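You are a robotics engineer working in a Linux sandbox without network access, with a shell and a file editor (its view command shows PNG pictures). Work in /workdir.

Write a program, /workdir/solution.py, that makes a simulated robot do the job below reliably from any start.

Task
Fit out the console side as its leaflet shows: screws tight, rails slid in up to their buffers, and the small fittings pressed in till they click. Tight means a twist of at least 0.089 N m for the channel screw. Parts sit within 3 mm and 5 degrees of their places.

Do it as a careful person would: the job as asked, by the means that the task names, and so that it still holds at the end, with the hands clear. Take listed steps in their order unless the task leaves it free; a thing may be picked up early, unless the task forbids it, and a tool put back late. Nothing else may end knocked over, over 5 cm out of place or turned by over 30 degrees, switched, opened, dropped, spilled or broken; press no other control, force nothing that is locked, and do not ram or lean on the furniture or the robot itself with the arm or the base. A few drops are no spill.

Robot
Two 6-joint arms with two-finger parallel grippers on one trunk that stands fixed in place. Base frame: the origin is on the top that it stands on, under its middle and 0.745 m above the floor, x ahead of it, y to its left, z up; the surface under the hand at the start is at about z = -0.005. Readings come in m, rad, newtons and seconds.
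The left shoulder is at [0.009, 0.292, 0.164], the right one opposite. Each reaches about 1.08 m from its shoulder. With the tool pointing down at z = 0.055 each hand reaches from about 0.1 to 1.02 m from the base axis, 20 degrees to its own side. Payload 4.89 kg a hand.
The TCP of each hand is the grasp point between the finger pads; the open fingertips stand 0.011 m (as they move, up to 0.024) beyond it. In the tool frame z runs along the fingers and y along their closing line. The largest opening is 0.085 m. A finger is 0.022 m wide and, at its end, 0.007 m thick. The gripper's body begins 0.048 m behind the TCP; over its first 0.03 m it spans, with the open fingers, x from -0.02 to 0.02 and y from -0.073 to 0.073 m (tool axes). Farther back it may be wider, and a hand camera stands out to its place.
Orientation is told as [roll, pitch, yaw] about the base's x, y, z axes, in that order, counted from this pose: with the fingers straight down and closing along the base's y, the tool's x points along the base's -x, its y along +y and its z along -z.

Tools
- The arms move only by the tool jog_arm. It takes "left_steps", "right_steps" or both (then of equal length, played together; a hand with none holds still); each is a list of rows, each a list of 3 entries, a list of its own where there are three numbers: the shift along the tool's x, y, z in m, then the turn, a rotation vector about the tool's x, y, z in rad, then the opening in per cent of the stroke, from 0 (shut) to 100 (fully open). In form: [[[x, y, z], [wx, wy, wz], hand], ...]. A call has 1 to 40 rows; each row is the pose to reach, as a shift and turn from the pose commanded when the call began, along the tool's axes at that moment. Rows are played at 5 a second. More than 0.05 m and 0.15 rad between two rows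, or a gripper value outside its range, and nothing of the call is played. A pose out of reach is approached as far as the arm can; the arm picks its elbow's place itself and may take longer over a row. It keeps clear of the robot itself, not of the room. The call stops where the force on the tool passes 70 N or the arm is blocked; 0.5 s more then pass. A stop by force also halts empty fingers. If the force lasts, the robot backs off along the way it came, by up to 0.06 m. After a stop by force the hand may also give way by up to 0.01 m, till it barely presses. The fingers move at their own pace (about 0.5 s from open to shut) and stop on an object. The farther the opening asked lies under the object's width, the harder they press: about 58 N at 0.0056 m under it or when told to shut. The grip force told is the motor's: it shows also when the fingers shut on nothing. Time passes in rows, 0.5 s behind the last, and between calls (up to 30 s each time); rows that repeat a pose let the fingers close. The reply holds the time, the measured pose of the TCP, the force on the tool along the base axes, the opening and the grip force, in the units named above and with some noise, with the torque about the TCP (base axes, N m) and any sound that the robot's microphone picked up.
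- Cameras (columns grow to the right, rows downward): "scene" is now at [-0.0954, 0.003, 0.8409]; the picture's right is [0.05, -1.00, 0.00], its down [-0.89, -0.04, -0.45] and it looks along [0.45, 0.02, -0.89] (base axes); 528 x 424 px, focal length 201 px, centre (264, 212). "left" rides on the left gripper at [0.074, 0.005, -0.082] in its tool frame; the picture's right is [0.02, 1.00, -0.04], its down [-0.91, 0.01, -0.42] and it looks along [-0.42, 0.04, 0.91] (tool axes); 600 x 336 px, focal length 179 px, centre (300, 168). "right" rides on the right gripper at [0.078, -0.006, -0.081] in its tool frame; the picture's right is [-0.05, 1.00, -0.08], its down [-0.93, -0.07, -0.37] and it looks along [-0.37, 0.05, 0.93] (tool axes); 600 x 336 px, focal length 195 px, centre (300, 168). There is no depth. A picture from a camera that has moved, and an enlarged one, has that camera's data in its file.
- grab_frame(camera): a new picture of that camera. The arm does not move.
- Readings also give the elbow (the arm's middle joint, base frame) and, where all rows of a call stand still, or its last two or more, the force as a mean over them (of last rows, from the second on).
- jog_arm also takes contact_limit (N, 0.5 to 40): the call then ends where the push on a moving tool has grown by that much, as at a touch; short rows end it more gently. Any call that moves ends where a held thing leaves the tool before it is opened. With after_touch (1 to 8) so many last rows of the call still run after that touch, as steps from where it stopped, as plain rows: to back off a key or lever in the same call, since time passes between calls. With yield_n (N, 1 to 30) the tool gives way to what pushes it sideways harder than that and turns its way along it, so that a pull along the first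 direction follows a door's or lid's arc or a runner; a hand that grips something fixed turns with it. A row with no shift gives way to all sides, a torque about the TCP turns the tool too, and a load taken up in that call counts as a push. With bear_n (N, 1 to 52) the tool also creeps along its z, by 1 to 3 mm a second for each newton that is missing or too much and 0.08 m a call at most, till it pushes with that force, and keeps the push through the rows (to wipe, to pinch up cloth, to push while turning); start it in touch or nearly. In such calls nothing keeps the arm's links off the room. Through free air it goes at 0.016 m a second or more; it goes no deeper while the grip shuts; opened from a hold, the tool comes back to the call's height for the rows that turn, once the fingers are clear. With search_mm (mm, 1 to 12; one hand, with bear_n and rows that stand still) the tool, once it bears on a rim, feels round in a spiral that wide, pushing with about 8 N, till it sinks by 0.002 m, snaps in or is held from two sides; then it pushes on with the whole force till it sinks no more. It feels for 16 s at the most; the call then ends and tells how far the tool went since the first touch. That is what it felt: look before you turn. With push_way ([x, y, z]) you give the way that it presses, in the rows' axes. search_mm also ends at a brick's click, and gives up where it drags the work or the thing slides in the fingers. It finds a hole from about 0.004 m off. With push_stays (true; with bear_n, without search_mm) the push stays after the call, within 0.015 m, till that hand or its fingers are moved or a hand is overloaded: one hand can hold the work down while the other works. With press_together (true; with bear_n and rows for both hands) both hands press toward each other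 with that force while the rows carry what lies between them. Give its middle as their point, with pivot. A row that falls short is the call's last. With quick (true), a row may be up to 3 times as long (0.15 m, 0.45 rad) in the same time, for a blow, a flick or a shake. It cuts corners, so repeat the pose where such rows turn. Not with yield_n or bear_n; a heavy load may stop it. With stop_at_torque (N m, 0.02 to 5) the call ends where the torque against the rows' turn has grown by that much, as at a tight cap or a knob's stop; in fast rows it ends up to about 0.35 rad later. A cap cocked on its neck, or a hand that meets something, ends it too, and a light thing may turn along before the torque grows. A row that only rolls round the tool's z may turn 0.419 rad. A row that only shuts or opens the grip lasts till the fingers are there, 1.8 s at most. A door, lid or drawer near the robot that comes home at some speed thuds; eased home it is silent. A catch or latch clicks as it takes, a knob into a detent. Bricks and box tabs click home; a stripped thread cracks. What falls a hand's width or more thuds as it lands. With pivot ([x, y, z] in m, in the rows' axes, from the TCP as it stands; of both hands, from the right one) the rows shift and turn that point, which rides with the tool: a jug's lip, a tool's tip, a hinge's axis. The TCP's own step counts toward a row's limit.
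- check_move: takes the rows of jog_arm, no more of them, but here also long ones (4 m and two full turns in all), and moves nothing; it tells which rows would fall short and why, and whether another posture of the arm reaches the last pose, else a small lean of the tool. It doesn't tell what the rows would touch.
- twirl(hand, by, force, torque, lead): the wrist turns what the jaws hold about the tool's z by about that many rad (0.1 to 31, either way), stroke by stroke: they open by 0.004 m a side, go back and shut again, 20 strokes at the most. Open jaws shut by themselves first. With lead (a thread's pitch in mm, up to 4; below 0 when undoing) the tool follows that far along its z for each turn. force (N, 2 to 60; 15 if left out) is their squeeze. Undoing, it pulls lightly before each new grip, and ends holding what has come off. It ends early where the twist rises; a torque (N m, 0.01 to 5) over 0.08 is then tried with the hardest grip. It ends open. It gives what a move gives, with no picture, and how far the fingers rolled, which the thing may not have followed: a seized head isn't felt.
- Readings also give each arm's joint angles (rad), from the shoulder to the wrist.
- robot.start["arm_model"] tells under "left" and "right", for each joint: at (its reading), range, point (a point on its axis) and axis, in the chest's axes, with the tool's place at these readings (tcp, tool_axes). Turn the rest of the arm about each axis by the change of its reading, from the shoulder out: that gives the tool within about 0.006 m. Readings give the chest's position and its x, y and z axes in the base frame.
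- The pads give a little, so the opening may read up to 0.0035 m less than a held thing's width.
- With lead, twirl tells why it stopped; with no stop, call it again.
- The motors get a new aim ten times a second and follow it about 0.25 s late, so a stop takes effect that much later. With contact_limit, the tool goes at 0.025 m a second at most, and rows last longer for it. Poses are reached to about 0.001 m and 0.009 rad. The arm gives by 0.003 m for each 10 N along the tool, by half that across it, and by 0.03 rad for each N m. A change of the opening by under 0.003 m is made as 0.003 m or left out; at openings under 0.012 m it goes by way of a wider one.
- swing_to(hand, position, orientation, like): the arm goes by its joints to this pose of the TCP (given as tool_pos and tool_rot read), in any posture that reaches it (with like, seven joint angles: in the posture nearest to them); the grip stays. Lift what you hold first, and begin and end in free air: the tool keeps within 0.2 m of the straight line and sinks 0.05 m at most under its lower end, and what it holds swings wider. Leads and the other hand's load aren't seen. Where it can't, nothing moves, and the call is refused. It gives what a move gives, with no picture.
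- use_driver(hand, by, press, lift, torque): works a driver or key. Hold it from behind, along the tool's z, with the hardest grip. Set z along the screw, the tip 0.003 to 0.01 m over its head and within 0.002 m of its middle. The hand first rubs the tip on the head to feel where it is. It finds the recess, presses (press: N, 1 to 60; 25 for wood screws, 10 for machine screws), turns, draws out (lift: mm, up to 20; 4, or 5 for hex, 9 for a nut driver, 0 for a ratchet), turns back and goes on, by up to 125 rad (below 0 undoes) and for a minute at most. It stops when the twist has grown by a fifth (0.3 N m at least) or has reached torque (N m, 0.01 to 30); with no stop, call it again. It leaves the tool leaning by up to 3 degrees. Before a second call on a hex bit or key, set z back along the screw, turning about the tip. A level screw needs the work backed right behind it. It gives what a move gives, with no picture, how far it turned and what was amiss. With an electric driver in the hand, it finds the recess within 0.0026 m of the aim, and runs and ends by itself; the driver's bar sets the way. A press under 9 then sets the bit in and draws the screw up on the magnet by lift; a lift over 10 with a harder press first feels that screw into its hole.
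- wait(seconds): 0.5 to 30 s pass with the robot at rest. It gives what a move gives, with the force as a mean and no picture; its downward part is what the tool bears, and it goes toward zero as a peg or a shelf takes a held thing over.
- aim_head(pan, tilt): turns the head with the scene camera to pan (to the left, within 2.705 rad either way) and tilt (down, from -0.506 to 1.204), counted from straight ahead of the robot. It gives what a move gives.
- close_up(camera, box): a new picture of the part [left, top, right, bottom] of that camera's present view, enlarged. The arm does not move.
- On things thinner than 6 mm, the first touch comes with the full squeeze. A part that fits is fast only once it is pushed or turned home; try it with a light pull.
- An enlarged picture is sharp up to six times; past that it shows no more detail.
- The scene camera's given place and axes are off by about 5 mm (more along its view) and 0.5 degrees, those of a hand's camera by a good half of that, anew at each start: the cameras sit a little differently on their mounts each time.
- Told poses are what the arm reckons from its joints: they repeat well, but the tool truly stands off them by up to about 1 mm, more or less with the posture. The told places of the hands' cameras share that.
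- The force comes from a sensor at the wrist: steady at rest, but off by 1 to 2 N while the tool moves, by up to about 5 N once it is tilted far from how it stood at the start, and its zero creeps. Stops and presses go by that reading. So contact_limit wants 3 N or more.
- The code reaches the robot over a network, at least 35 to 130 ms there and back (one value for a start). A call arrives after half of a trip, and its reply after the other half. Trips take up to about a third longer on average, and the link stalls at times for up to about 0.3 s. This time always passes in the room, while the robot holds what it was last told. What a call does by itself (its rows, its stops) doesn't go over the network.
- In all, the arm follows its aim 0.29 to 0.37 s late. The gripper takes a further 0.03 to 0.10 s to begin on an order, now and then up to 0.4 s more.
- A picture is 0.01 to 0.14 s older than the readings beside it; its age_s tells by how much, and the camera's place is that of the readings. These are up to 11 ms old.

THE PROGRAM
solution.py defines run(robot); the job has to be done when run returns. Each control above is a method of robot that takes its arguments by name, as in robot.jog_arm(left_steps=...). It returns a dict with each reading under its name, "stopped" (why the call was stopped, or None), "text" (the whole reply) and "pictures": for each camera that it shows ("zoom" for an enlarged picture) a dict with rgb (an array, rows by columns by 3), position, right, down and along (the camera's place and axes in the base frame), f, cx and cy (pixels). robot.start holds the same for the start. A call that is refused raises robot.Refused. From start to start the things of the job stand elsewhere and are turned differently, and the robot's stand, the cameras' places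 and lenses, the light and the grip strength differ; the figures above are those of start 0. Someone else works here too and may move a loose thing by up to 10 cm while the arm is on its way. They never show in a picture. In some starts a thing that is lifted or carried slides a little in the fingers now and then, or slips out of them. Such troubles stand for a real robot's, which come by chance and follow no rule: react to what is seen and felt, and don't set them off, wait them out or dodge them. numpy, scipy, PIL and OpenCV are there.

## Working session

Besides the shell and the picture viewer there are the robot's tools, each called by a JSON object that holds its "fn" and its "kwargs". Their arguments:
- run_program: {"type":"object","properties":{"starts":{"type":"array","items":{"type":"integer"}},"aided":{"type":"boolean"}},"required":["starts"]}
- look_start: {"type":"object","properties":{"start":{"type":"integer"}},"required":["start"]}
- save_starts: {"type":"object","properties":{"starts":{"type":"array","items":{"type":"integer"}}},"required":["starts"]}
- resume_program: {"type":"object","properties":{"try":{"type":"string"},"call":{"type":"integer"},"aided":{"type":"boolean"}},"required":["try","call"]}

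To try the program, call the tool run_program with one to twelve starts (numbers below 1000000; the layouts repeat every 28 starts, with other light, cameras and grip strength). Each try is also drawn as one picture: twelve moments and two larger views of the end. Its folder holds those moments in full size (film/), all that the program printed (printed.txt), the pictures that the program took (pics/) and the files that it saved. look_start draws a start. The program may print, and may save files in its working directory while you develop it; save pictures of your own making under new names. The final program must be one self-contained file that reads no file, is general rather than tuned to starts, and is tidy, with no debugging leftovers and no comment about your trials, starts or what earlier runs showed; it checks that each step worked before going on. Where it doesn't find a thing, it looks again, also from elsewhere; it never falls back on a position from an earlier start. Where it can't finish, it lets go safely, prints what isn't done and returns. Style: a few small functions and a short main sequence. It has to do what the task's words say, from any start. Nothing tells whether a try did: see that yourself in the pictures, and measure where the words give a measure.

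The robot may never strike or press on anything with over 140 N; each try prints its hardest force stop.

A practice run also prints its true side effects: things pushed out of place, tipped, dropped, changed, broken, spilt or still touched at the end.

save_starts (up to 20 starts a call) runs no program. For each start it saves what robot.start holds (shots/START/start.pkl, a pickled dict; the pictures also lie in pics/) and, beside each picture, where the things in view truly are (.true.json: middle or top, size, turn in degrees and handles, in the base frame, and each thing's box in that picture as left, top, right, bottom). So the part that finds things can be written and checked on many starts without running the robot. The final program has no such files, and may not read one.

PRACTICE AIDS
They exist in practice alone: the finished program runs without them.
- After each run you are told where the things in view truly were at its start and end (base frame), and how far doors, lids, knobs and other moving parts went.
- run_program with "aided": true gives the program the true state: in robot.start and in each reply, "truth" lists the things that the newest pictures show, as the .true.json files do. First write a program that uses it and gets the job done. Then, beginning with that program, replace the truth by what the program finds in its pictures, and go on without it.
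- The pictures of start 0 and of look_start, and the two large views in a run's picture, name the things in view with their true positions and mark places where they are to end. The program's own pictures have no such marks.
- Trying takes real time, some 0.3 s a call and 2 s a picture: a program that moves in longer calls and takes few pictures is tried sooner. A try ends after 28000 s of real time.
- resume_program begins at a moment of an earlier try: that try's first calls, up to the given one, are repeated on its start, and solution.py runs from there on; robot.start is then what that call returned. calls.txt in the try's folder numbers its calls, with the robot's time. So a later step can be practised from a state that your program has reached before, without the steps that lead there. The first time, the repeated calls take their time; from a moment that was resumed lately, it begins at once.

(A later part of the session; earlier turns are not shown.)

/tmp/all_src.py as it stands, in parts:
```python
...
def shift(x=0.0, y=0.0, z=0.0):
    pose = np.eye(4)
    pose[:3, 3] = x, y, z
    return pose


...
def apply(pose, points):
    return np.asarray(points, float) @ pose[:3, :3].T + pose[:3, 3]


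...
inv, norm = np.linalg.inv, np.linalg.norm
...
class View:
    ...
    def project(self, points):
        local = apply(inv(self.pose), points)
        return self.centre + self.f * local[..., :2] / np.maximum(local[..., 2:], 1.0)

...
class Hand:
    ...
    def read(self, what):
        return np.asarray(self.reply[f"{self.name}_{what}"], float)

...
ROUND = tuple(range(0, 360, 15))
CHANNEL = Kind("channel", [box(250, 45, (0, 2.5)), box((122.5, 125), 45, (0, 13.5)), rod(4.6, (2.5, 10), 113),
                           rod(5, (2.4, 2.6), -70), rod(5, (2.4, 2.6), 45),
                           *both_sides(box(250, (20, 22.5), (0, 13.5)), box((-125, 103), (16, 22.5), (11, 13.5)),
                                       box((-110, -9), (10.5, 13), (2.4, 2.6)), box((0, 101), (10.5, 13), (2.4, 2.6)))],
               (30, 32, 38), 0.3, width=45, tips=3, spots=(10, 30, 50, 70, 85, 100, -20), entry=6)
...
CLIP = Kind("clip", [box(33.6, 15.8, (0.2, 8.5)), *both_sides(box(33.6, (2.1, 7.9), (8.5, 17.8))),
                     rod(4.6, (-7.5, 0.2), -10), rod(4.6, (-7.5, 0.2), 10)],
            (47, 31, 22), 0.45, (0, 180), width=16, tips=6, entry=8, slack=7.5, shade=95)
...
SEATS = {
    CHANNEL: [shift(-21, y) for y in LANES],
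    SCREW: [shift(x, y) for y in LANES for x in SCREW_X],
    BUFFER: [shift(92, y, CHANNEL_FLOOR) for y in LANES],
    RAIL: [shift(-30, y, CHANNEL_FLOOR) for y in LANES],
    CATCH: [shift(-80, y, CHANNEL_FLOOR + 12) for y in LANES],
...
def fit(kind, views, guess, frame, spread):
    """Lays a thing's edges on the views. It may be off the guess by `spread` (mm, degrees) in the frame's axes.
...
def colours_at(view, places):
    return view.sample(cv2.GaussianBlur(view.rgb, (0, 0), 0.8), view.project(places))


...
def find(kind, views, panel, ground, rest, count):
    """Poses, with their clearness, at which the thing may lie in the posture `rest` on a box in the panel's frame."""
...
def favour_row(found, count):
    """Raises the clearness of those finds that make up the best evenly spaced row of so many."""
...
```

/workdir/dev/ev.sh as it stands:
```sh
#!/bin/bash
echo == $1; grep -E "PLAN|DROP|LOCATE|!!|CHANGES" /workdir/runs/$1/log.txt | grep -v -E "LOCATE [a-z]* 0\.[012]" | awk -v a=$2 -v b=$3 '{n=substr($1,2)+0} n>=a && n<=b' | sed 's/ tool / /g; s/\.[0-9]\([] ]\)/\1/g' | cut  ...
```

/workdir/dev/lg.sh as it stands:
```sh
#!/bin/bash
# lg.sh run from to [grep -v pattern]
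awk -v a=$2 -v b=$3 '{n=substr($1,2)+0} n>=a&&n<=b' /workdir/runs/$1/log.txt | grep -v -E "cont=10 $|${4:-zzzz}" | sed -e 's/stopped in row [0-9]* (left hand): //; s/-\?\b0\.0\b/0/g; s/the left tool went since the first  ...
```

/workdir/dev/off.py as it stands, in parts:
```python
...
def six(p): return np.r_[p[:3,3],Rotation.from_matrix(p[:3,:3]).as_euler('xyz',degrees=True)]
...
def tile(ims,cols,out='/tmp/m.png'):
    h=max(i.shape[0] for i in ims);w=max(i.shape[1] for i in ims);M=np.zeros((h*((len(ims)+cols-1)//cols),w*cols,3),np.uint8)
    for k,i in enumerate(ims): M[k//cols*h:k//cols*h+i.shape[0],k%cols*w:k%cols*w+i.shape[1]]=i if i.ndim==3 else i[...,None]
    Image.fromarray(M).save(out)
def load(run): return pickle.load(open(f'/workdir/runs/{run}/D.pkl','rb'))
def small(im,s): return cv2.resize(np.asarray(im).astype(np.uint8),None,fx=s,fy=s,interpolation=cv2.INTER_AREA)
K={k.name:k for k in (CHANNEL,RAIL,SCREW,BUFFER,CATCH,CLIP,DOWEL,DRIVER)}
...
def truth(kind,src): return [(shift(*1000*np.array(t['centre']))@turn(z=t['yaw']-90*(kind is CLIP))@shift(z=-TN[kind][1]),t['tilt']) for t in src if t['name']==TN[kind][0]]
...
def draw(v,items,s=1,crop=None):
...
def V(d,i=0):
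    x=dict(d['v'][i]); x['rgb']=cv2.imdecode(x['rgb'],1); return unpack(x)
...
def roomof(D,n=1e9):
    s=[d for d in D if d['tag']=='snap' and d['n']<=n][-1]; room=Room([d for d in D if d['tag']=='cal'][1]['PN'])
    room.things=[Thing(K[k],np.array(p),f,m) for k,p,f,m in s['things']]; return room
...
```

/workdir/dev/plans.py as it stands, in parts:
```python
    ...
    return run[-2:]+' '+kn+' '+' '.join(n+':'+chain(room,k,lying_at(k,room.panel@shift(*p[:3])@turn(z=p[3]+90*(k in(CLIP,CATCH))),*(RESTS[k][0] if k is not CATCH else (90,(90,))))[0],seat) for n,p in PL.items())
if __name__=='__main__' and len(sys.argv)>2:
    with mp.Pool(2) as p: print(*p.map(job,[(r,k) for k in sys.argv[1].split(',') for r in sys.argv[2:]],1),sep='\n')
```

```bash
cd /workdir && W=200 dev/lg.sh 057_start88 0 80 | grep -E "find (cha|rai)|bench"; W=170 dev/lg.sh 057_start88 166 260 | head -24; sed -n '/^def fakehand/,/^def /p' dev/off.py | head -20; python3 - <<'E'
exec(open('/workdir/dev/off.py').read())
D=load('057_start88'); room=roomof(D,165)
for t in room.things:
    if t.kind.long: print(t.kind.name,six(inv(room.panel)@t.pose).round(0),t.fitted)
d=[d for d in D if d['tag']=='find' and d['kind']=='channel']
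tile([draw(V(x),[(CHANNEL,P,'%.2f'%q) for P,q in x['F'] if q>.38],1) for x in d[:4]],2)
E
```

```text
#33 bench leaflet[491 178 -92] tool stand[442 -323 -72] driver[442 -323 -72]
#70 find rail 0.47[-216 54] 0.38[-452 83] 0.33[-244 146] 0.31[-387 160] 0.31[-244 8]
#70 find rail 0.63[-280 57] 0.42[-217 -28] 0.36[-233 241] 0.32[-432 21] 0.30[-285 -62] 0.30[-286 -62]
#70 find channel 1.42[-330 -87] 1.39[-332 -17] 0.60[-310 57] 0.59[-376 134] 0.49[-229 12] 0.48[-426 -122] 0.39[-193 -134] 0.36[-334 -122] 0.31[-280 -206]
#70 find channel 1.63[-332 -17] 0.65[-223 270] 0.64[-431 219] 0.61[-375 132] 0.58[-325 50] 0.48[-190 144] 0.45[-256 182]
#166 !! no plan channel
#166 !! TROUBLE the channel cannot be gripped
#175 find channel 1.37[-333 -16] 0.91[-339 150] 0.89[-300 167] 0.61[-327 54] 0.41[-329 -209] 0.40[-425 -122] 0.38[-384 -131] 0.31[-468 88] 0.30[-280 -205]
#175 find channel 1.62[-332 -17] 0.63[-362 137] 0.61[-325 50] 0.56[-275 253] 0.45[-188 142] 0.43[-272 187] 0.32[-400 223]
#178 PLAN channel at [-339 150 -33 0 22] tool [-330 154 -9 0 22] c1 w45 goal [-21 45 0 0 -0] tool [-11 45 24 0 -0]
#181 spot channel 0.35 [-1.0 -1.6 0 0 0 -0.5] true[-53.9 -156.3 -0.3 -19.8]t0
#181 spot channel 0.46 [64.2 7.8 0 0 0 -0.4] true[-9.0 149.6 -0.3 160.1]t0
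#181 spot channel 0.46 [0.1 0 0 0 0 0] true[-9.1 149.6 -0.3 160.1]t0
#181 !! not taken channel w55.1 False
#188 find channel 1.37[-333 -16] 0.80[-299 167] 0.61[-320 141] 0.61[-327 54] 0.57[-351 51] 0.36[-428 -122] 0.35[-192 -143] 0.32[-280 -206] 0.31[-335 -135]
#188 find channel 1.61[-332 -17] 0.62[-326 50] 0.61[-375 132] 0.59[-263 251] 0.47[-182 243] 0.41[-272 187] 0.32[-397 186] 0.31[-532 298]
#190 PLAN channel at [-299 167 -33 0 -157] tool [-308 164 -9 0 23] c1 w45 goal [-21 45 0 0 -0] tool [-11 45 24 0 180]
#193 spot channel 0.47 [106.5 -2.5 0 0 0 -5.9] true[-20.7 158.1 -0.3 164.8]t0
#193 spot channel 0.42 [-106.5 2.1 0 0 0 -2.9] true[12.5 -158.5 -0.3 -18.2]t0
#193 spot channel 0.47 [-0.1 0 0 0 0 0] true[-20.6 158.0 -0.3 164.8]t0
#193 !! not taken channel w55.1 False
#200 find channel 1.39[-333 -16] 0.80[-298 168] 0.61[-327 54] 0.58[-351 50] 0.56[-367 129] 0.43[-426 -122] 0.39[-385 -131] 0.31[-325 -200] 0.31[-477 85]
#200 find channel 1.64[-332 -16] 0.63[-325 50] 0.62[-273 255] 0.61[-376 131] 0.46[-238 207] 0.44[-183 243] 0.39[-404 223]
#201 !! no plan channel
#201 !! TROUBLE the channel cannot be gripped
#209 find channel 1.35[-333 -17] 0.83[-342 149] 0.72[-337 152] 0.62[-327 55] 0.39[-428 -123] 0.38[-384 -129] 0.37[-194 -139] 0.34[-195 -207] 0.32[-323 -190]
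#209 find channel 1.64[-332 -16] 0.63[-326 50] 0.63[-326 49] 0.61[-376 131] 0.46[-239 211] 0.46[-280 285] 0.37[-184 246] 0.37[-405 222]
#211 PLAN channel at [-342 149 -33 0 23] tool [-333 153 -9 0 23] c1 w45 goal [-21 45 0 0 -0] tool [-11 45 24 0 -0]
#214 spot channel 0.33 [2.7 -2.4 0 0 0 -0.6] true[-56.7 -154.9 -0.3 -20.5]t0
def fakehand(room,side=1):
    class H:
        aim=room.panel@shift(0,0,200); width=20
        def grip(o): pass
        def reaches(*a): return True
    H.side=side; H.opening=20; H.load=None; H.neutral=turn(z=-45*side)@DOWN; H.aim=H.aim@H.neutral; return H
def pp(room,P): P=inv(room.panel)@P; return np.round([*P[:3,3],np.degrees(np.arccos(np.clip(P[2,2],-1,1))),np.degrees(np.arctan2(P[1,2],P[0,2]))]).astype(int)
leaflet [-91. 204. -42. -28.   0.  -5.] False
tool stand [406. 127. -36.   0.   0.  15.] False
rail [-280.   57.  -33.    0.    0. -173.] False
rail [-217.  -28.  -33.    0.    0.  -78.] False
channel [-223.  270.  -33.    0.    0.   56.] False
channel [-21. -45.   0.   0.   0.   0.] True
```

View /tmp/m.png

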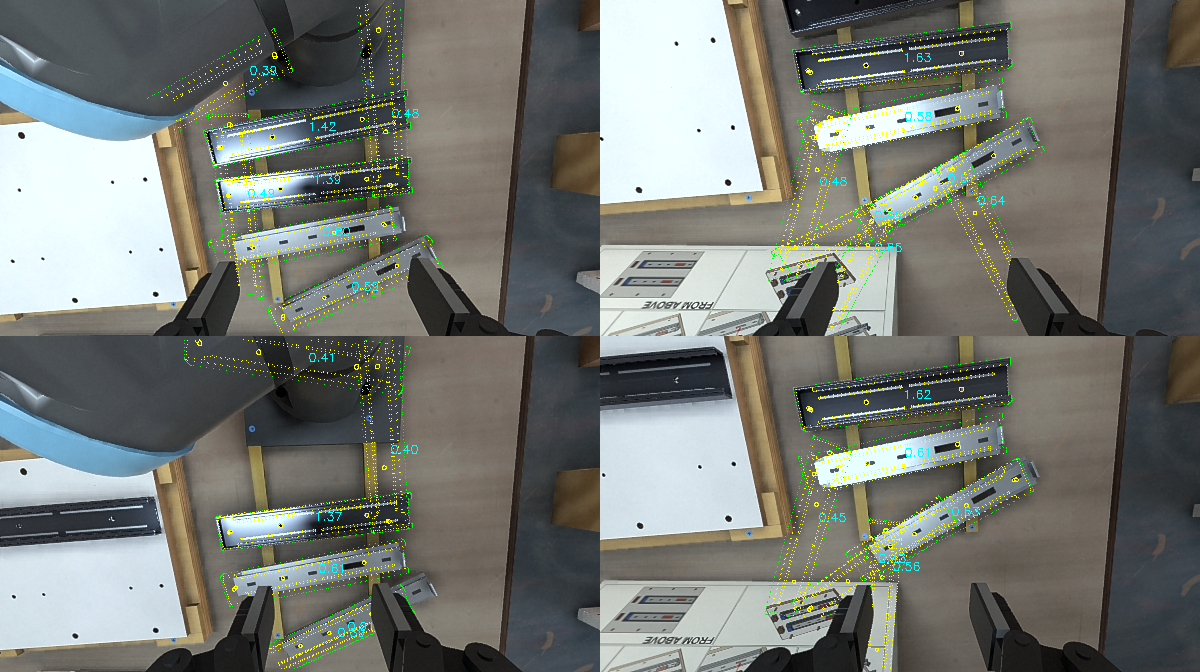

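```bash
cd /workdir
dev/ev.sh 057_start96 560 1900 | sed 's/ goal.*//; s/stopped in.*//' | awk '{printf "%s; ", $0} END{print ""}' | sed 's/ dowel//g; s/ -38 0 [-0-9]*\]/]/g; s/ w8;/;/g; s/not taken w18/NT/g' | cut -c1-3300; W=200 dev/lg.sh 057_start89 825 858 | cut -c1-170 | head -14
```

```text
== 057_start96; #572 PLAN clip at [341 -5 -26 0 87] [341 -5 4 0 87] c7 w16; #575 !! not taken clip w25 False; #584 PLAN clip at [214 23 -26 0 1] [214 23 4 0 1] c0 w16; #587 !! not taken clip w25 True; #590 PLAN clip at [208 28 -26 0 0] [208 28 4 0 0] c0 w16; #593 !! not taken clip w25 False; #609 CHANGES 1.4[384 -21 -21] 0.6[132 -42 12]; #628 PLAN clip at [293 -121 -26 0 -89] [293 -117 5 10 91] c17 w16; #632 !! not taken clip w25 False; #649 CHANGES 1.5[384 -21 -21] 0.6[132 -42 12] 0.2[417 228 -23]; #668 PLAN clip at [326 -24 -26 0 1] [326 -24 4 0 1] c0 w16; #716 PLAN at [215 -115] [215 -115 4 0 0] c0; #728 !! STOP ; #728 !! TROUBLE the left arm was ; #741 CHANGES 2.1[-17 45 26] 0.7[539 113 -23] 0.6[215 -115 -21]; #750 LOCATE 1.72 [-16 42 15 0 -133] true[-0 -0 -0]t0; #753 PLAN at [-16 42 15 0 -7] [-16 42 57 0 -7] c0; #790 PLAN at [255 -115] [255 -115 4 0 -30] c2; #839 PLAN at [335 -115] [331 -114 5 10 165] c11; #876 PLAN at [375 -116] [372 -113 5 10 135] c17; #912 PLAN at [414 -116] [407 -112 5 20 150] c22; #935 PLAN at [420 35] [412 35 5 20 180] c20; #945 !! NT False; #954 PLAN at [293 40] [293 40 4 0 -0] c0; #959 !! NT True; #962 PLAN at [302 34] [302 34 4 0 -0] c0; #967 !! NT True; #970 PLAN at [308 41] [308 41 4 0 -0] c0; #979 !! NT False; #995 CHANGES 0.9[-106 104 12] 0.8[238 -114 -7] 0.7[6 102 12]; #1007 PLAN at [208 -135] [208 -135 4 0 -30] c2; #1016 !! NT False; #1033 CHANGES 0.9[-105 104 12] 0.8[240 -114 -0] 0.7[7 102 12]; #1048 CHANGES 0.9[-106 104 12] 0.8[240 -113 -7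] 0.7[6 103 12]; #1057 LOCATE 0.84 [-111 104 5 18 69] true[3 -0 -16]t0; #1060 PLAN at [-111 104 5 18 69] [-106 116 45 18 69] c0; #1063 !! not taken w17 True; #1066 PLAN at [-112 108 5 18 132] [-121 118 45 18 132] c0; #1069 !! not taken w17 True; #1072 PLAN at [-116 109 5 18 157] [-128 114 45 18 157] c0; #1077 !! not taken w17 False; #1087 CHANGES 0.9[-106 104 12] 0.8[242 -113 -14] 0.7[5 102 12]; #1093 PLAN at [414 -115] [407 -111 5 20 150] c22; #1102 !! NT False; #1118 CHANGES 0.9[-106 105 12] 0.8[242 -115 -7] 0.7[269 -143 -20]; #1133 CHANGES 0.9[-106 104 12] 0.8[240 -114 -7] 0.7[5 103 12]; #1142 LOCATE 0.87 [-111 104 5 18 70] true[3 -0 -16]t0; #1145 PLAN at [-111 104 5 18 70] [-107 116 44 18 70] c0; #1148 !! NT True; #1151 PLAN at [-112 108 5 18 132] [-121 118 44 18 132] c0; #1154 !! NT True; #1157 PLAN at [-115 109 5 18 158] [-128 114 44 18 158] c0; #1166 !! NT False; #1167 !! TROUBLE the cannot be gripped; #1178 CHANGES 0.9[-105 104 12] 0.8[242 -114 -7] 0.7[7 102 12]; #1183 PLAN at [414 -115] [408 -110 5 20 135] c31; #1193 !! NT False; #1210 CHANGES 0.9[-105 104 12] 0.8[241 -113 -7] 0.7[5 103 12]; #1225 CHANGES 0.9[-105 104 12] 0.8[170 57 -36] 0.8[148 50 3]; #1234 LOCATE 0.78 [-111 104 5 19 68] true[3 -1 -16]t0; #1237 PLAN at [-111 104 5 19 68] [-106 116 45 19 68] c0; #1240 !! NT True; #1243 PLAN at [-112 108 5 19 130] [-121 118 45 19 130] c2; #1246 !! NT True; #1249 PLAN at [-113 107 5 19 173] [-126 109 45 19 173] c2; #1258 !! NT False; #1268 CHANGES 0.9[-106 104 12] 0.8[170 58 -36] 0.7[273 -144 -34]; #1274 PLAN at [414 -115] [403 -112 4 30 165] c44; #1284 !! NT False; #1295 PLAN at [247 -135] [244 -132 5 10 135] c14; #1300 !! NT True; #1312 PLAN at [253 -132] [250 -129 5 10 135] c14; #1321 !! NT False; #1337 CHANGES 0.9[-105 104 12] 0.8[170 55 -36] 0.8[149 50 1];
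#826 CHANGES 1.0[-241 238 -37] 0.9[-339 238 -37] 0.8[-116 111 10]
#832 find dowel 0.49[345 26] 0.44[312 39] 0.32[314 20] 0.31[268 -24] 0.31[259 18] 0.30[384 -25]
#832 find dowel 0.51[344 26] 0.49[311 39] 0.38[258 18] 0.35[274 40] 0.34[366 18] 0.34[314 21] 0.33[315 15] 0.32[230 40] 0.30[400 39]
#835 PLAN dowel at [274 40 -38 0 15] tool [274 40 4 0 15] c0 w8 goal [0 -107 -12 0 15] tool [0 -107 30 0 15]
#838 spot dowel 0.21 [-0.5 1.1 0 0 0 0] 
#840 spot dowel 0.25 [-4.4 -7.5 0 0 0 0] 
#844 !! not taken dowel w18.0 False
#847 PLAN dowel at [311 39 -38 0 15] tool [311 39 4 0 15] c0 w8 goal [0 -107 -12 0 15] tool [0 -107 30 0 15]
#850 spot dowel 0.22 [0.1 1.0 0 0 0 0] 
#852 spot dowel 0.19 [1.1 -7.1 0 0 0 0] 
#856 !! not taken dowel w18.0 False
```

```bash
cd /workdir; for r in 057_start89 057_start96; do grep "find dowel" runs/$r/log.txt | head -4 | cut -c1-160; done; python3 - <<'E'
exec(open('/workdir/dev/off.py').read())
ims=[]
for r in ('057_start89','057_start96'):
    D=load(r)
    d=[d for d in D if d['tag']=='find' and d['kind']=='dowel']
    ims+=[np.clip(V(x).rgb,0,255).astype(np.uint8) for x in d[:2]]
tile(ims,2)
E
```

```text
#675  find dowel 0.92[334 -116] 0.88[214 -116] 0.84[254 -116] 0.84[294 -116] 0.48[276 14] 0.37[390 -27] 0.34[264 14] 0.30[360 14]
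#675  find dowel 0.90[334 -116] 0.85[214 -116] 0.84[294 -116] 0.83[254 -116] 0.48[276 14] 0.39[264 14] 0.30[193 26]
#817  find dowel 0.57[334 -116] 0.56[295 -115] 0.55[348 18] 0.51[254 -115] 0.51[215 -115] 0.40[277 13] 0.34[200 -128]
#817  find dowel 0.66[295 -115] 0.65[254 -115] 0.63[334 -115] 0.63[215 -115] 0.57[348 18] 0.40[277 13] 0.31[240 -72] 0.30[193 -115] 0.30[271 -27]
#713  find dowel 0.95[255 -115] 0.93[295 -115] 0.90[335 -115] 0.85[215 -115] 0.78[375 -116] 0.65[414 -116] 0.46[420 35] 0.44[210 -136] 0.37[348 16]
#713  find dowel 0.94[255 -115] 0.87[295 -115] 0.86[335 -115] 0.80[215 -115] 0.75[375 -116] 0.65[414 -116] 0.44[420 35] 0.41[348 16] 0.37[193 -24]
#952  find dowel 0.82[295 -115] 0.52[414 -115] 0.42[420 35] 0.35[361 15] 0.35[293 40]
#952  find dowel 0.78[295 -115] 0.45[414 -115] 0.44[215 -114] 0.40[420 35] 0.38[293 40] 0.38[255 -114] 0.34[193 -3] 0.31[361 15] 0.30[194 -61]
```

View /tmp/m.png

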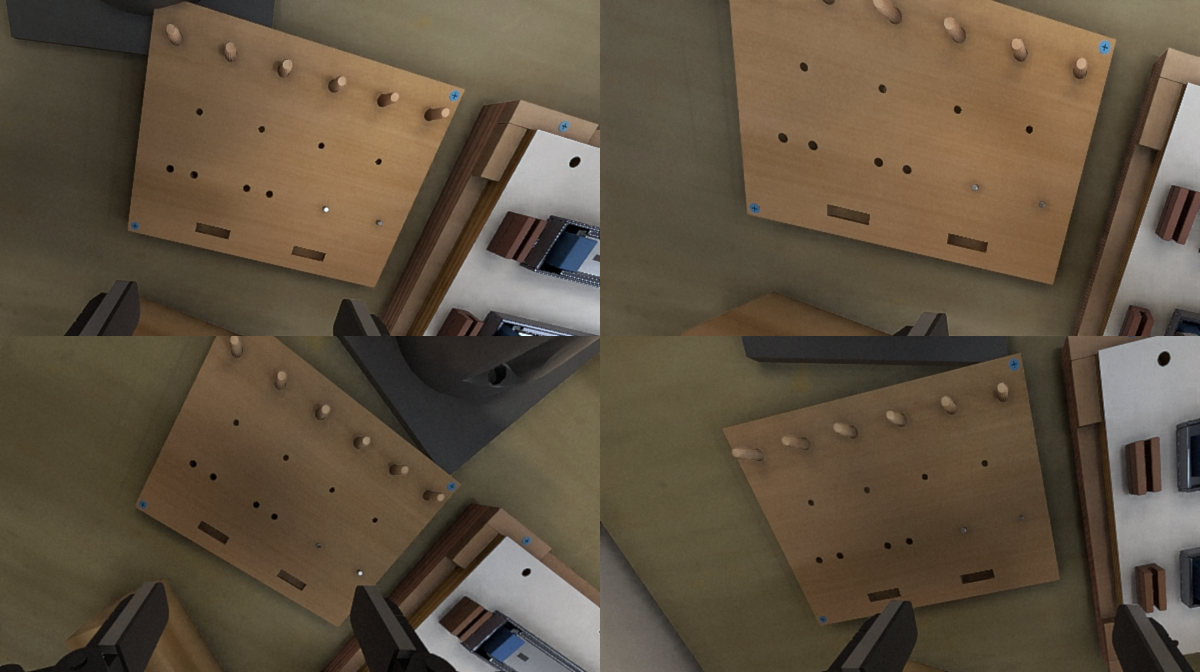

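```bash
cd /workdir && cat > dev/surv.py <<'E'
# benchmark of first surveys: python3 dev/surv.py KIND [runs glob]  (uses /tmp/surv.pkl cache)
exec(open('/workdir/dev/off.py').read())
import os
from multiprocessing import Pool
cv2.setNumThreads(1)
SL={'clip':[(330,-23.4),(395,-23.4)],'catch':[(270,20.3),(360,20.3)],'screw':[(u,-71.4) for u in range(240,400,50)],'dowel':[(u,-115) for u in range(215,420,40)]}
C=pickle.load(open('/tmp/surv.pkl','rb')) if os.path.exists('/tmp/surv.pkl') else {}
new=False
for run in sorted(glob.glob('/workdir/runs/05[2-9]_*')+glob.glob('/workdir/runs/046_*')+glob.glob('/workdir/runs/0[6-9]*')):
    run=run.split('/')[-1]
    if run in C or not os.path.exists(f'/workdir/runs/{run}/D.pkl'): continue
    D=load(run); C[run]={}; new=True
    for k in SEATS:
        F=[d for d in D if d['tag']=='find' and d['kind']==k.name][:2]
        if len(F)<2: continue
        T=SL.get(k.name) or next(([apply(inv(F[0]['PN']),P[:3,3])[:2] for P,_ in truth(k,d['T'])] for d in D if len(truth(k,d.get('T') or []))==2),None)
        if T is not None: C[run][k.name]=(F,np.array(T))
if new: pickle.dump(C,open('/tmp/surv.pkl','wb'))
def one(run):
    F,T=C[run][kind.name]; PN=F[0]['PN']
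    R=[r for d in F for r in find(kind,[V(d,i) for i in range(len(d['v']))],PN,d['grounds'],d['rest'],d['count'])]
    if kind.turns==ROUND: R=favour_row(R,len(T))
    xy=np.array([apply(inv(PN),P[:3,3])[:2] for P,q in R]); q=np.array([q for P,q in R]); d=norm(xy[:,None]-T,axis=2)
    good=(d<6)*q[:,None]; false=q*(d.min(1)>=6)
    return run,good.max(0).min(),false.max(),xy[false.argmax()].round(),max(d[good.argmax(0),range(len(T))]*(good.max(0)>0))
if __name__=='__main__':
  for name in sys.argv[1].split(','):
    kind=K[name]; runs={r.split('_')[1]:r for r in sorted(C) if name in C[r]}; t=time.time()
    with Pool(2) as p: R=p.map(one,list(runs.values()))
    R.sort(key=lambda r:r[1]-r[2])
    print(name,len(R),'median true %.2f false %.2f'%(np.median([r[1] for r in R]),np.median([r[2] for r in R])),'max false %.2f err %.1f'%(max(r[2] for r in R),max(r[4] for r in R)),'%ds'%(time.time()-t))
    print('  ',*['%s %.2f/%.2f@%d,%d;'%(r[0].replace('start',''),r[1],r[2],*r[3]) for r in R[:7]])
E
timeout 570 python3 dev/surv.py clip,rail,channel,buffer,catch,screw,dowel
```

```text
clip 40 median true 0.71 false 0.22 max false 0.52 err 1.8 49s
   057_96 0.00/0.32@383,-3; 057_89 0.00/0.29@312,-25; 056_73 0.52/0.52@236,-1; 057_68 0.33/0.26@358,38; 046_17 0.51/0.43@235,-2; 053_32 0.48/0.30@271,1; 056_70 0.53/0.35@249,5;
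rail 40 median true 1.32 false 0.50 max false 0.85 err 1.7 128s
   057_88 0.00/0.63@-280,57; 056_66 1.00/0.53@-233,246; 053_11 0.97/0.44@-220,220; 057_69 1.18/0.64@-336,-113; 056_57 1.39/0.85@-273,226; 053_3 0.96/0.37@-343,-106; 057_58 1.18/0.58@-265,200;
channel 40 median true 1.51 false 0.70 max false 1.03 err 2.8 176s
   056_72 1.21/0.76@-226,-217; 055_43 1.18/0.72@-322,135; 057_96 1.22/0.74@-322,50; 053_42 1.54/1.03@-235,-320; 057_68 1.18/0.64@-222,-153; 046_41 1.54/0.98@-196,232; 046_12 1.26/0.64@-230,-153;
buffer 40 median true 0.85 false 0.07 max false 0.13 err 1.9 36s
   055_43 0.74/0.08@344,-82; 057_62 0.74/0.07@347,-81; 057_68 0.75/0.08@244,-82; 057_71 0.74/0.06@250,-78; 053_32 0.76/0.07@401,-72; 056_72 0.77/0.07@283,-81; 046_12 0.78/0.07@244,-82;
catch 40 median true 0.74 false 0.08 max false 0.24 err 1.5 32s
   057_67 0.73/0.24@400,-26; 056_70 0.71/0.18@400,-26; 053_32 0.66/0.13@398,-27; 057_59 0.63/0.09@400,-26; 053_11 0.62/0.06@400,-26; 057_68 0.70/0.13@400,-26; 057_75 0.64/0.06@400,-26;
screw 40 median true 1.97 false 0.94 max false 1.08 err 2.0 87s
   053_3 1.76/0.98@221,-50; 056_65 1.85/1.05@224,-34; 056_56 1.83/1.02@225,-33; 057_59 1.78/0.97@221,-50; 046_12 1.73/0.88@214,-15; 057_69 1.88/1.03@212,-37; 053_32 1.85/0.99@223,-49;
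```

```bash
cd /workdir; cat > /tmp/a.py <<'E'
import sys; __name__='x'
exec(open('/workdir/dev/surv.py').read())
ims=[]
for r in ('057_start96','057_start89','056_start73','057_start68'):
    F,T=C[r]['clip']; v=V(F[0]); PN=F[0]['PN']
    px=v.project(apply(PN,(340,-20,-20))).astype(int); x=np.clip(px[0]-130,0,340); y=np.clip(px[1]-80,0,176)
    ims.append(small(np.clip(v.rgb[y:y+160,x:x+260]*1.2,0,255),1.5))
tile(ims,2)
rows=[]
for r in sorted(C):
    if 'clip' not in C[r]: continue
    F,T=C[r]['clip']; PN=F[0]['PN']; vs=[V(F[0],0),V(F[0],1)]
    c=np.median([colours_at(v,apply(PN,[(t[0]+a,t[1]+b,-8) for t in T for a in (-8,0,8) for b in (-5,5)])) for v in vs],axis=(0,1))
    g=np.median([colours_at(v,apply(PN,[(t[0]+a,t[1]-30,-26) for t in T for a in (-20,15)])) for v in vs],axis=(0,1))
    q=[fit(CLIP,vs,PN@shift(*t,-26),PN@shift(*t,-26),(2,2,0,0,0,3))[1] for t in T]
    rows.append((min(q),r,(100*c/c.sum()).round().astype(int),round(c.mean()),(100*g/g.sum()).round().astype(int),round(g.mean())))
rows.sort(key=lambda r:r[0])
for r in rows[:7]+rows[-2:]: print('%.2f'%r[0],*r[1:])
print(np.percentile([r[2] for r in rows],(0,50,100),axis=0),np.percentile([r[3] for r in rows],(0,50,100)),np.percentile([r[3]/r[5] for r in rows],(0,50,100)))
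E
python3 /tmp/a.py
```

```text
0.33 057_start68 [51 32 17] 62 [43 32 25] 102
0.33 056_start68 [51 32 17] 61 [43 32 25] 103
0.40 057_start96 [47 31 22] 49 [43 33 24] 73
0.48 053_start32 [50 30 20] 67 [43 33 23] 104
0.50 046_start17 [47 33 20] 60 [43 34 23] 95
0.52 056_start56 [47 31 22] 103 [41 31 28] 147
0.52 056_start70 [51 31 19] 57 [44 35 21] 97
1.00 046_start15 [47 30 23] 54 [41 35 24] 108
1.05 055_start33 [45 32 23] 54 [39 32 29] 97
[[43. 29. 17.]
 [47. 31. 22.]
 [51. 33. 25.]] [ 48.   61.5 103. ] [0.5  0.64 0.79]
```

View /tmp/m.png

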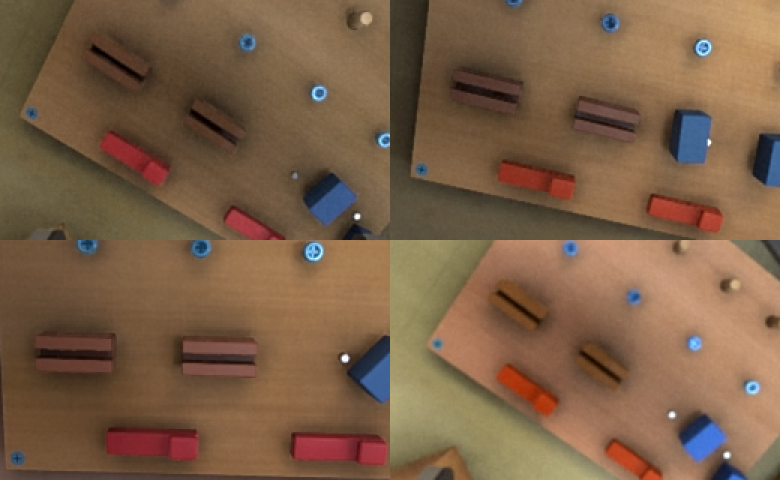

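```bash
cd /workdir && ls && wc -l src/*.py
```

```text
__pycache__
bak
build.sh
dev
mont.py
pics
runs
shots
solution.py
src
start0
  274 src/a_base.py
  120 src/b_panel.py
  107 src/c_parts.py
  222 src/d_sight.py
  156 src/f_room.py
  236 src/g_look.py
  268 src/h_fetch.py
  207 src/h_fit.py
   89 src/i_driver.py
   88 src/j_main.py
 1767 total
```

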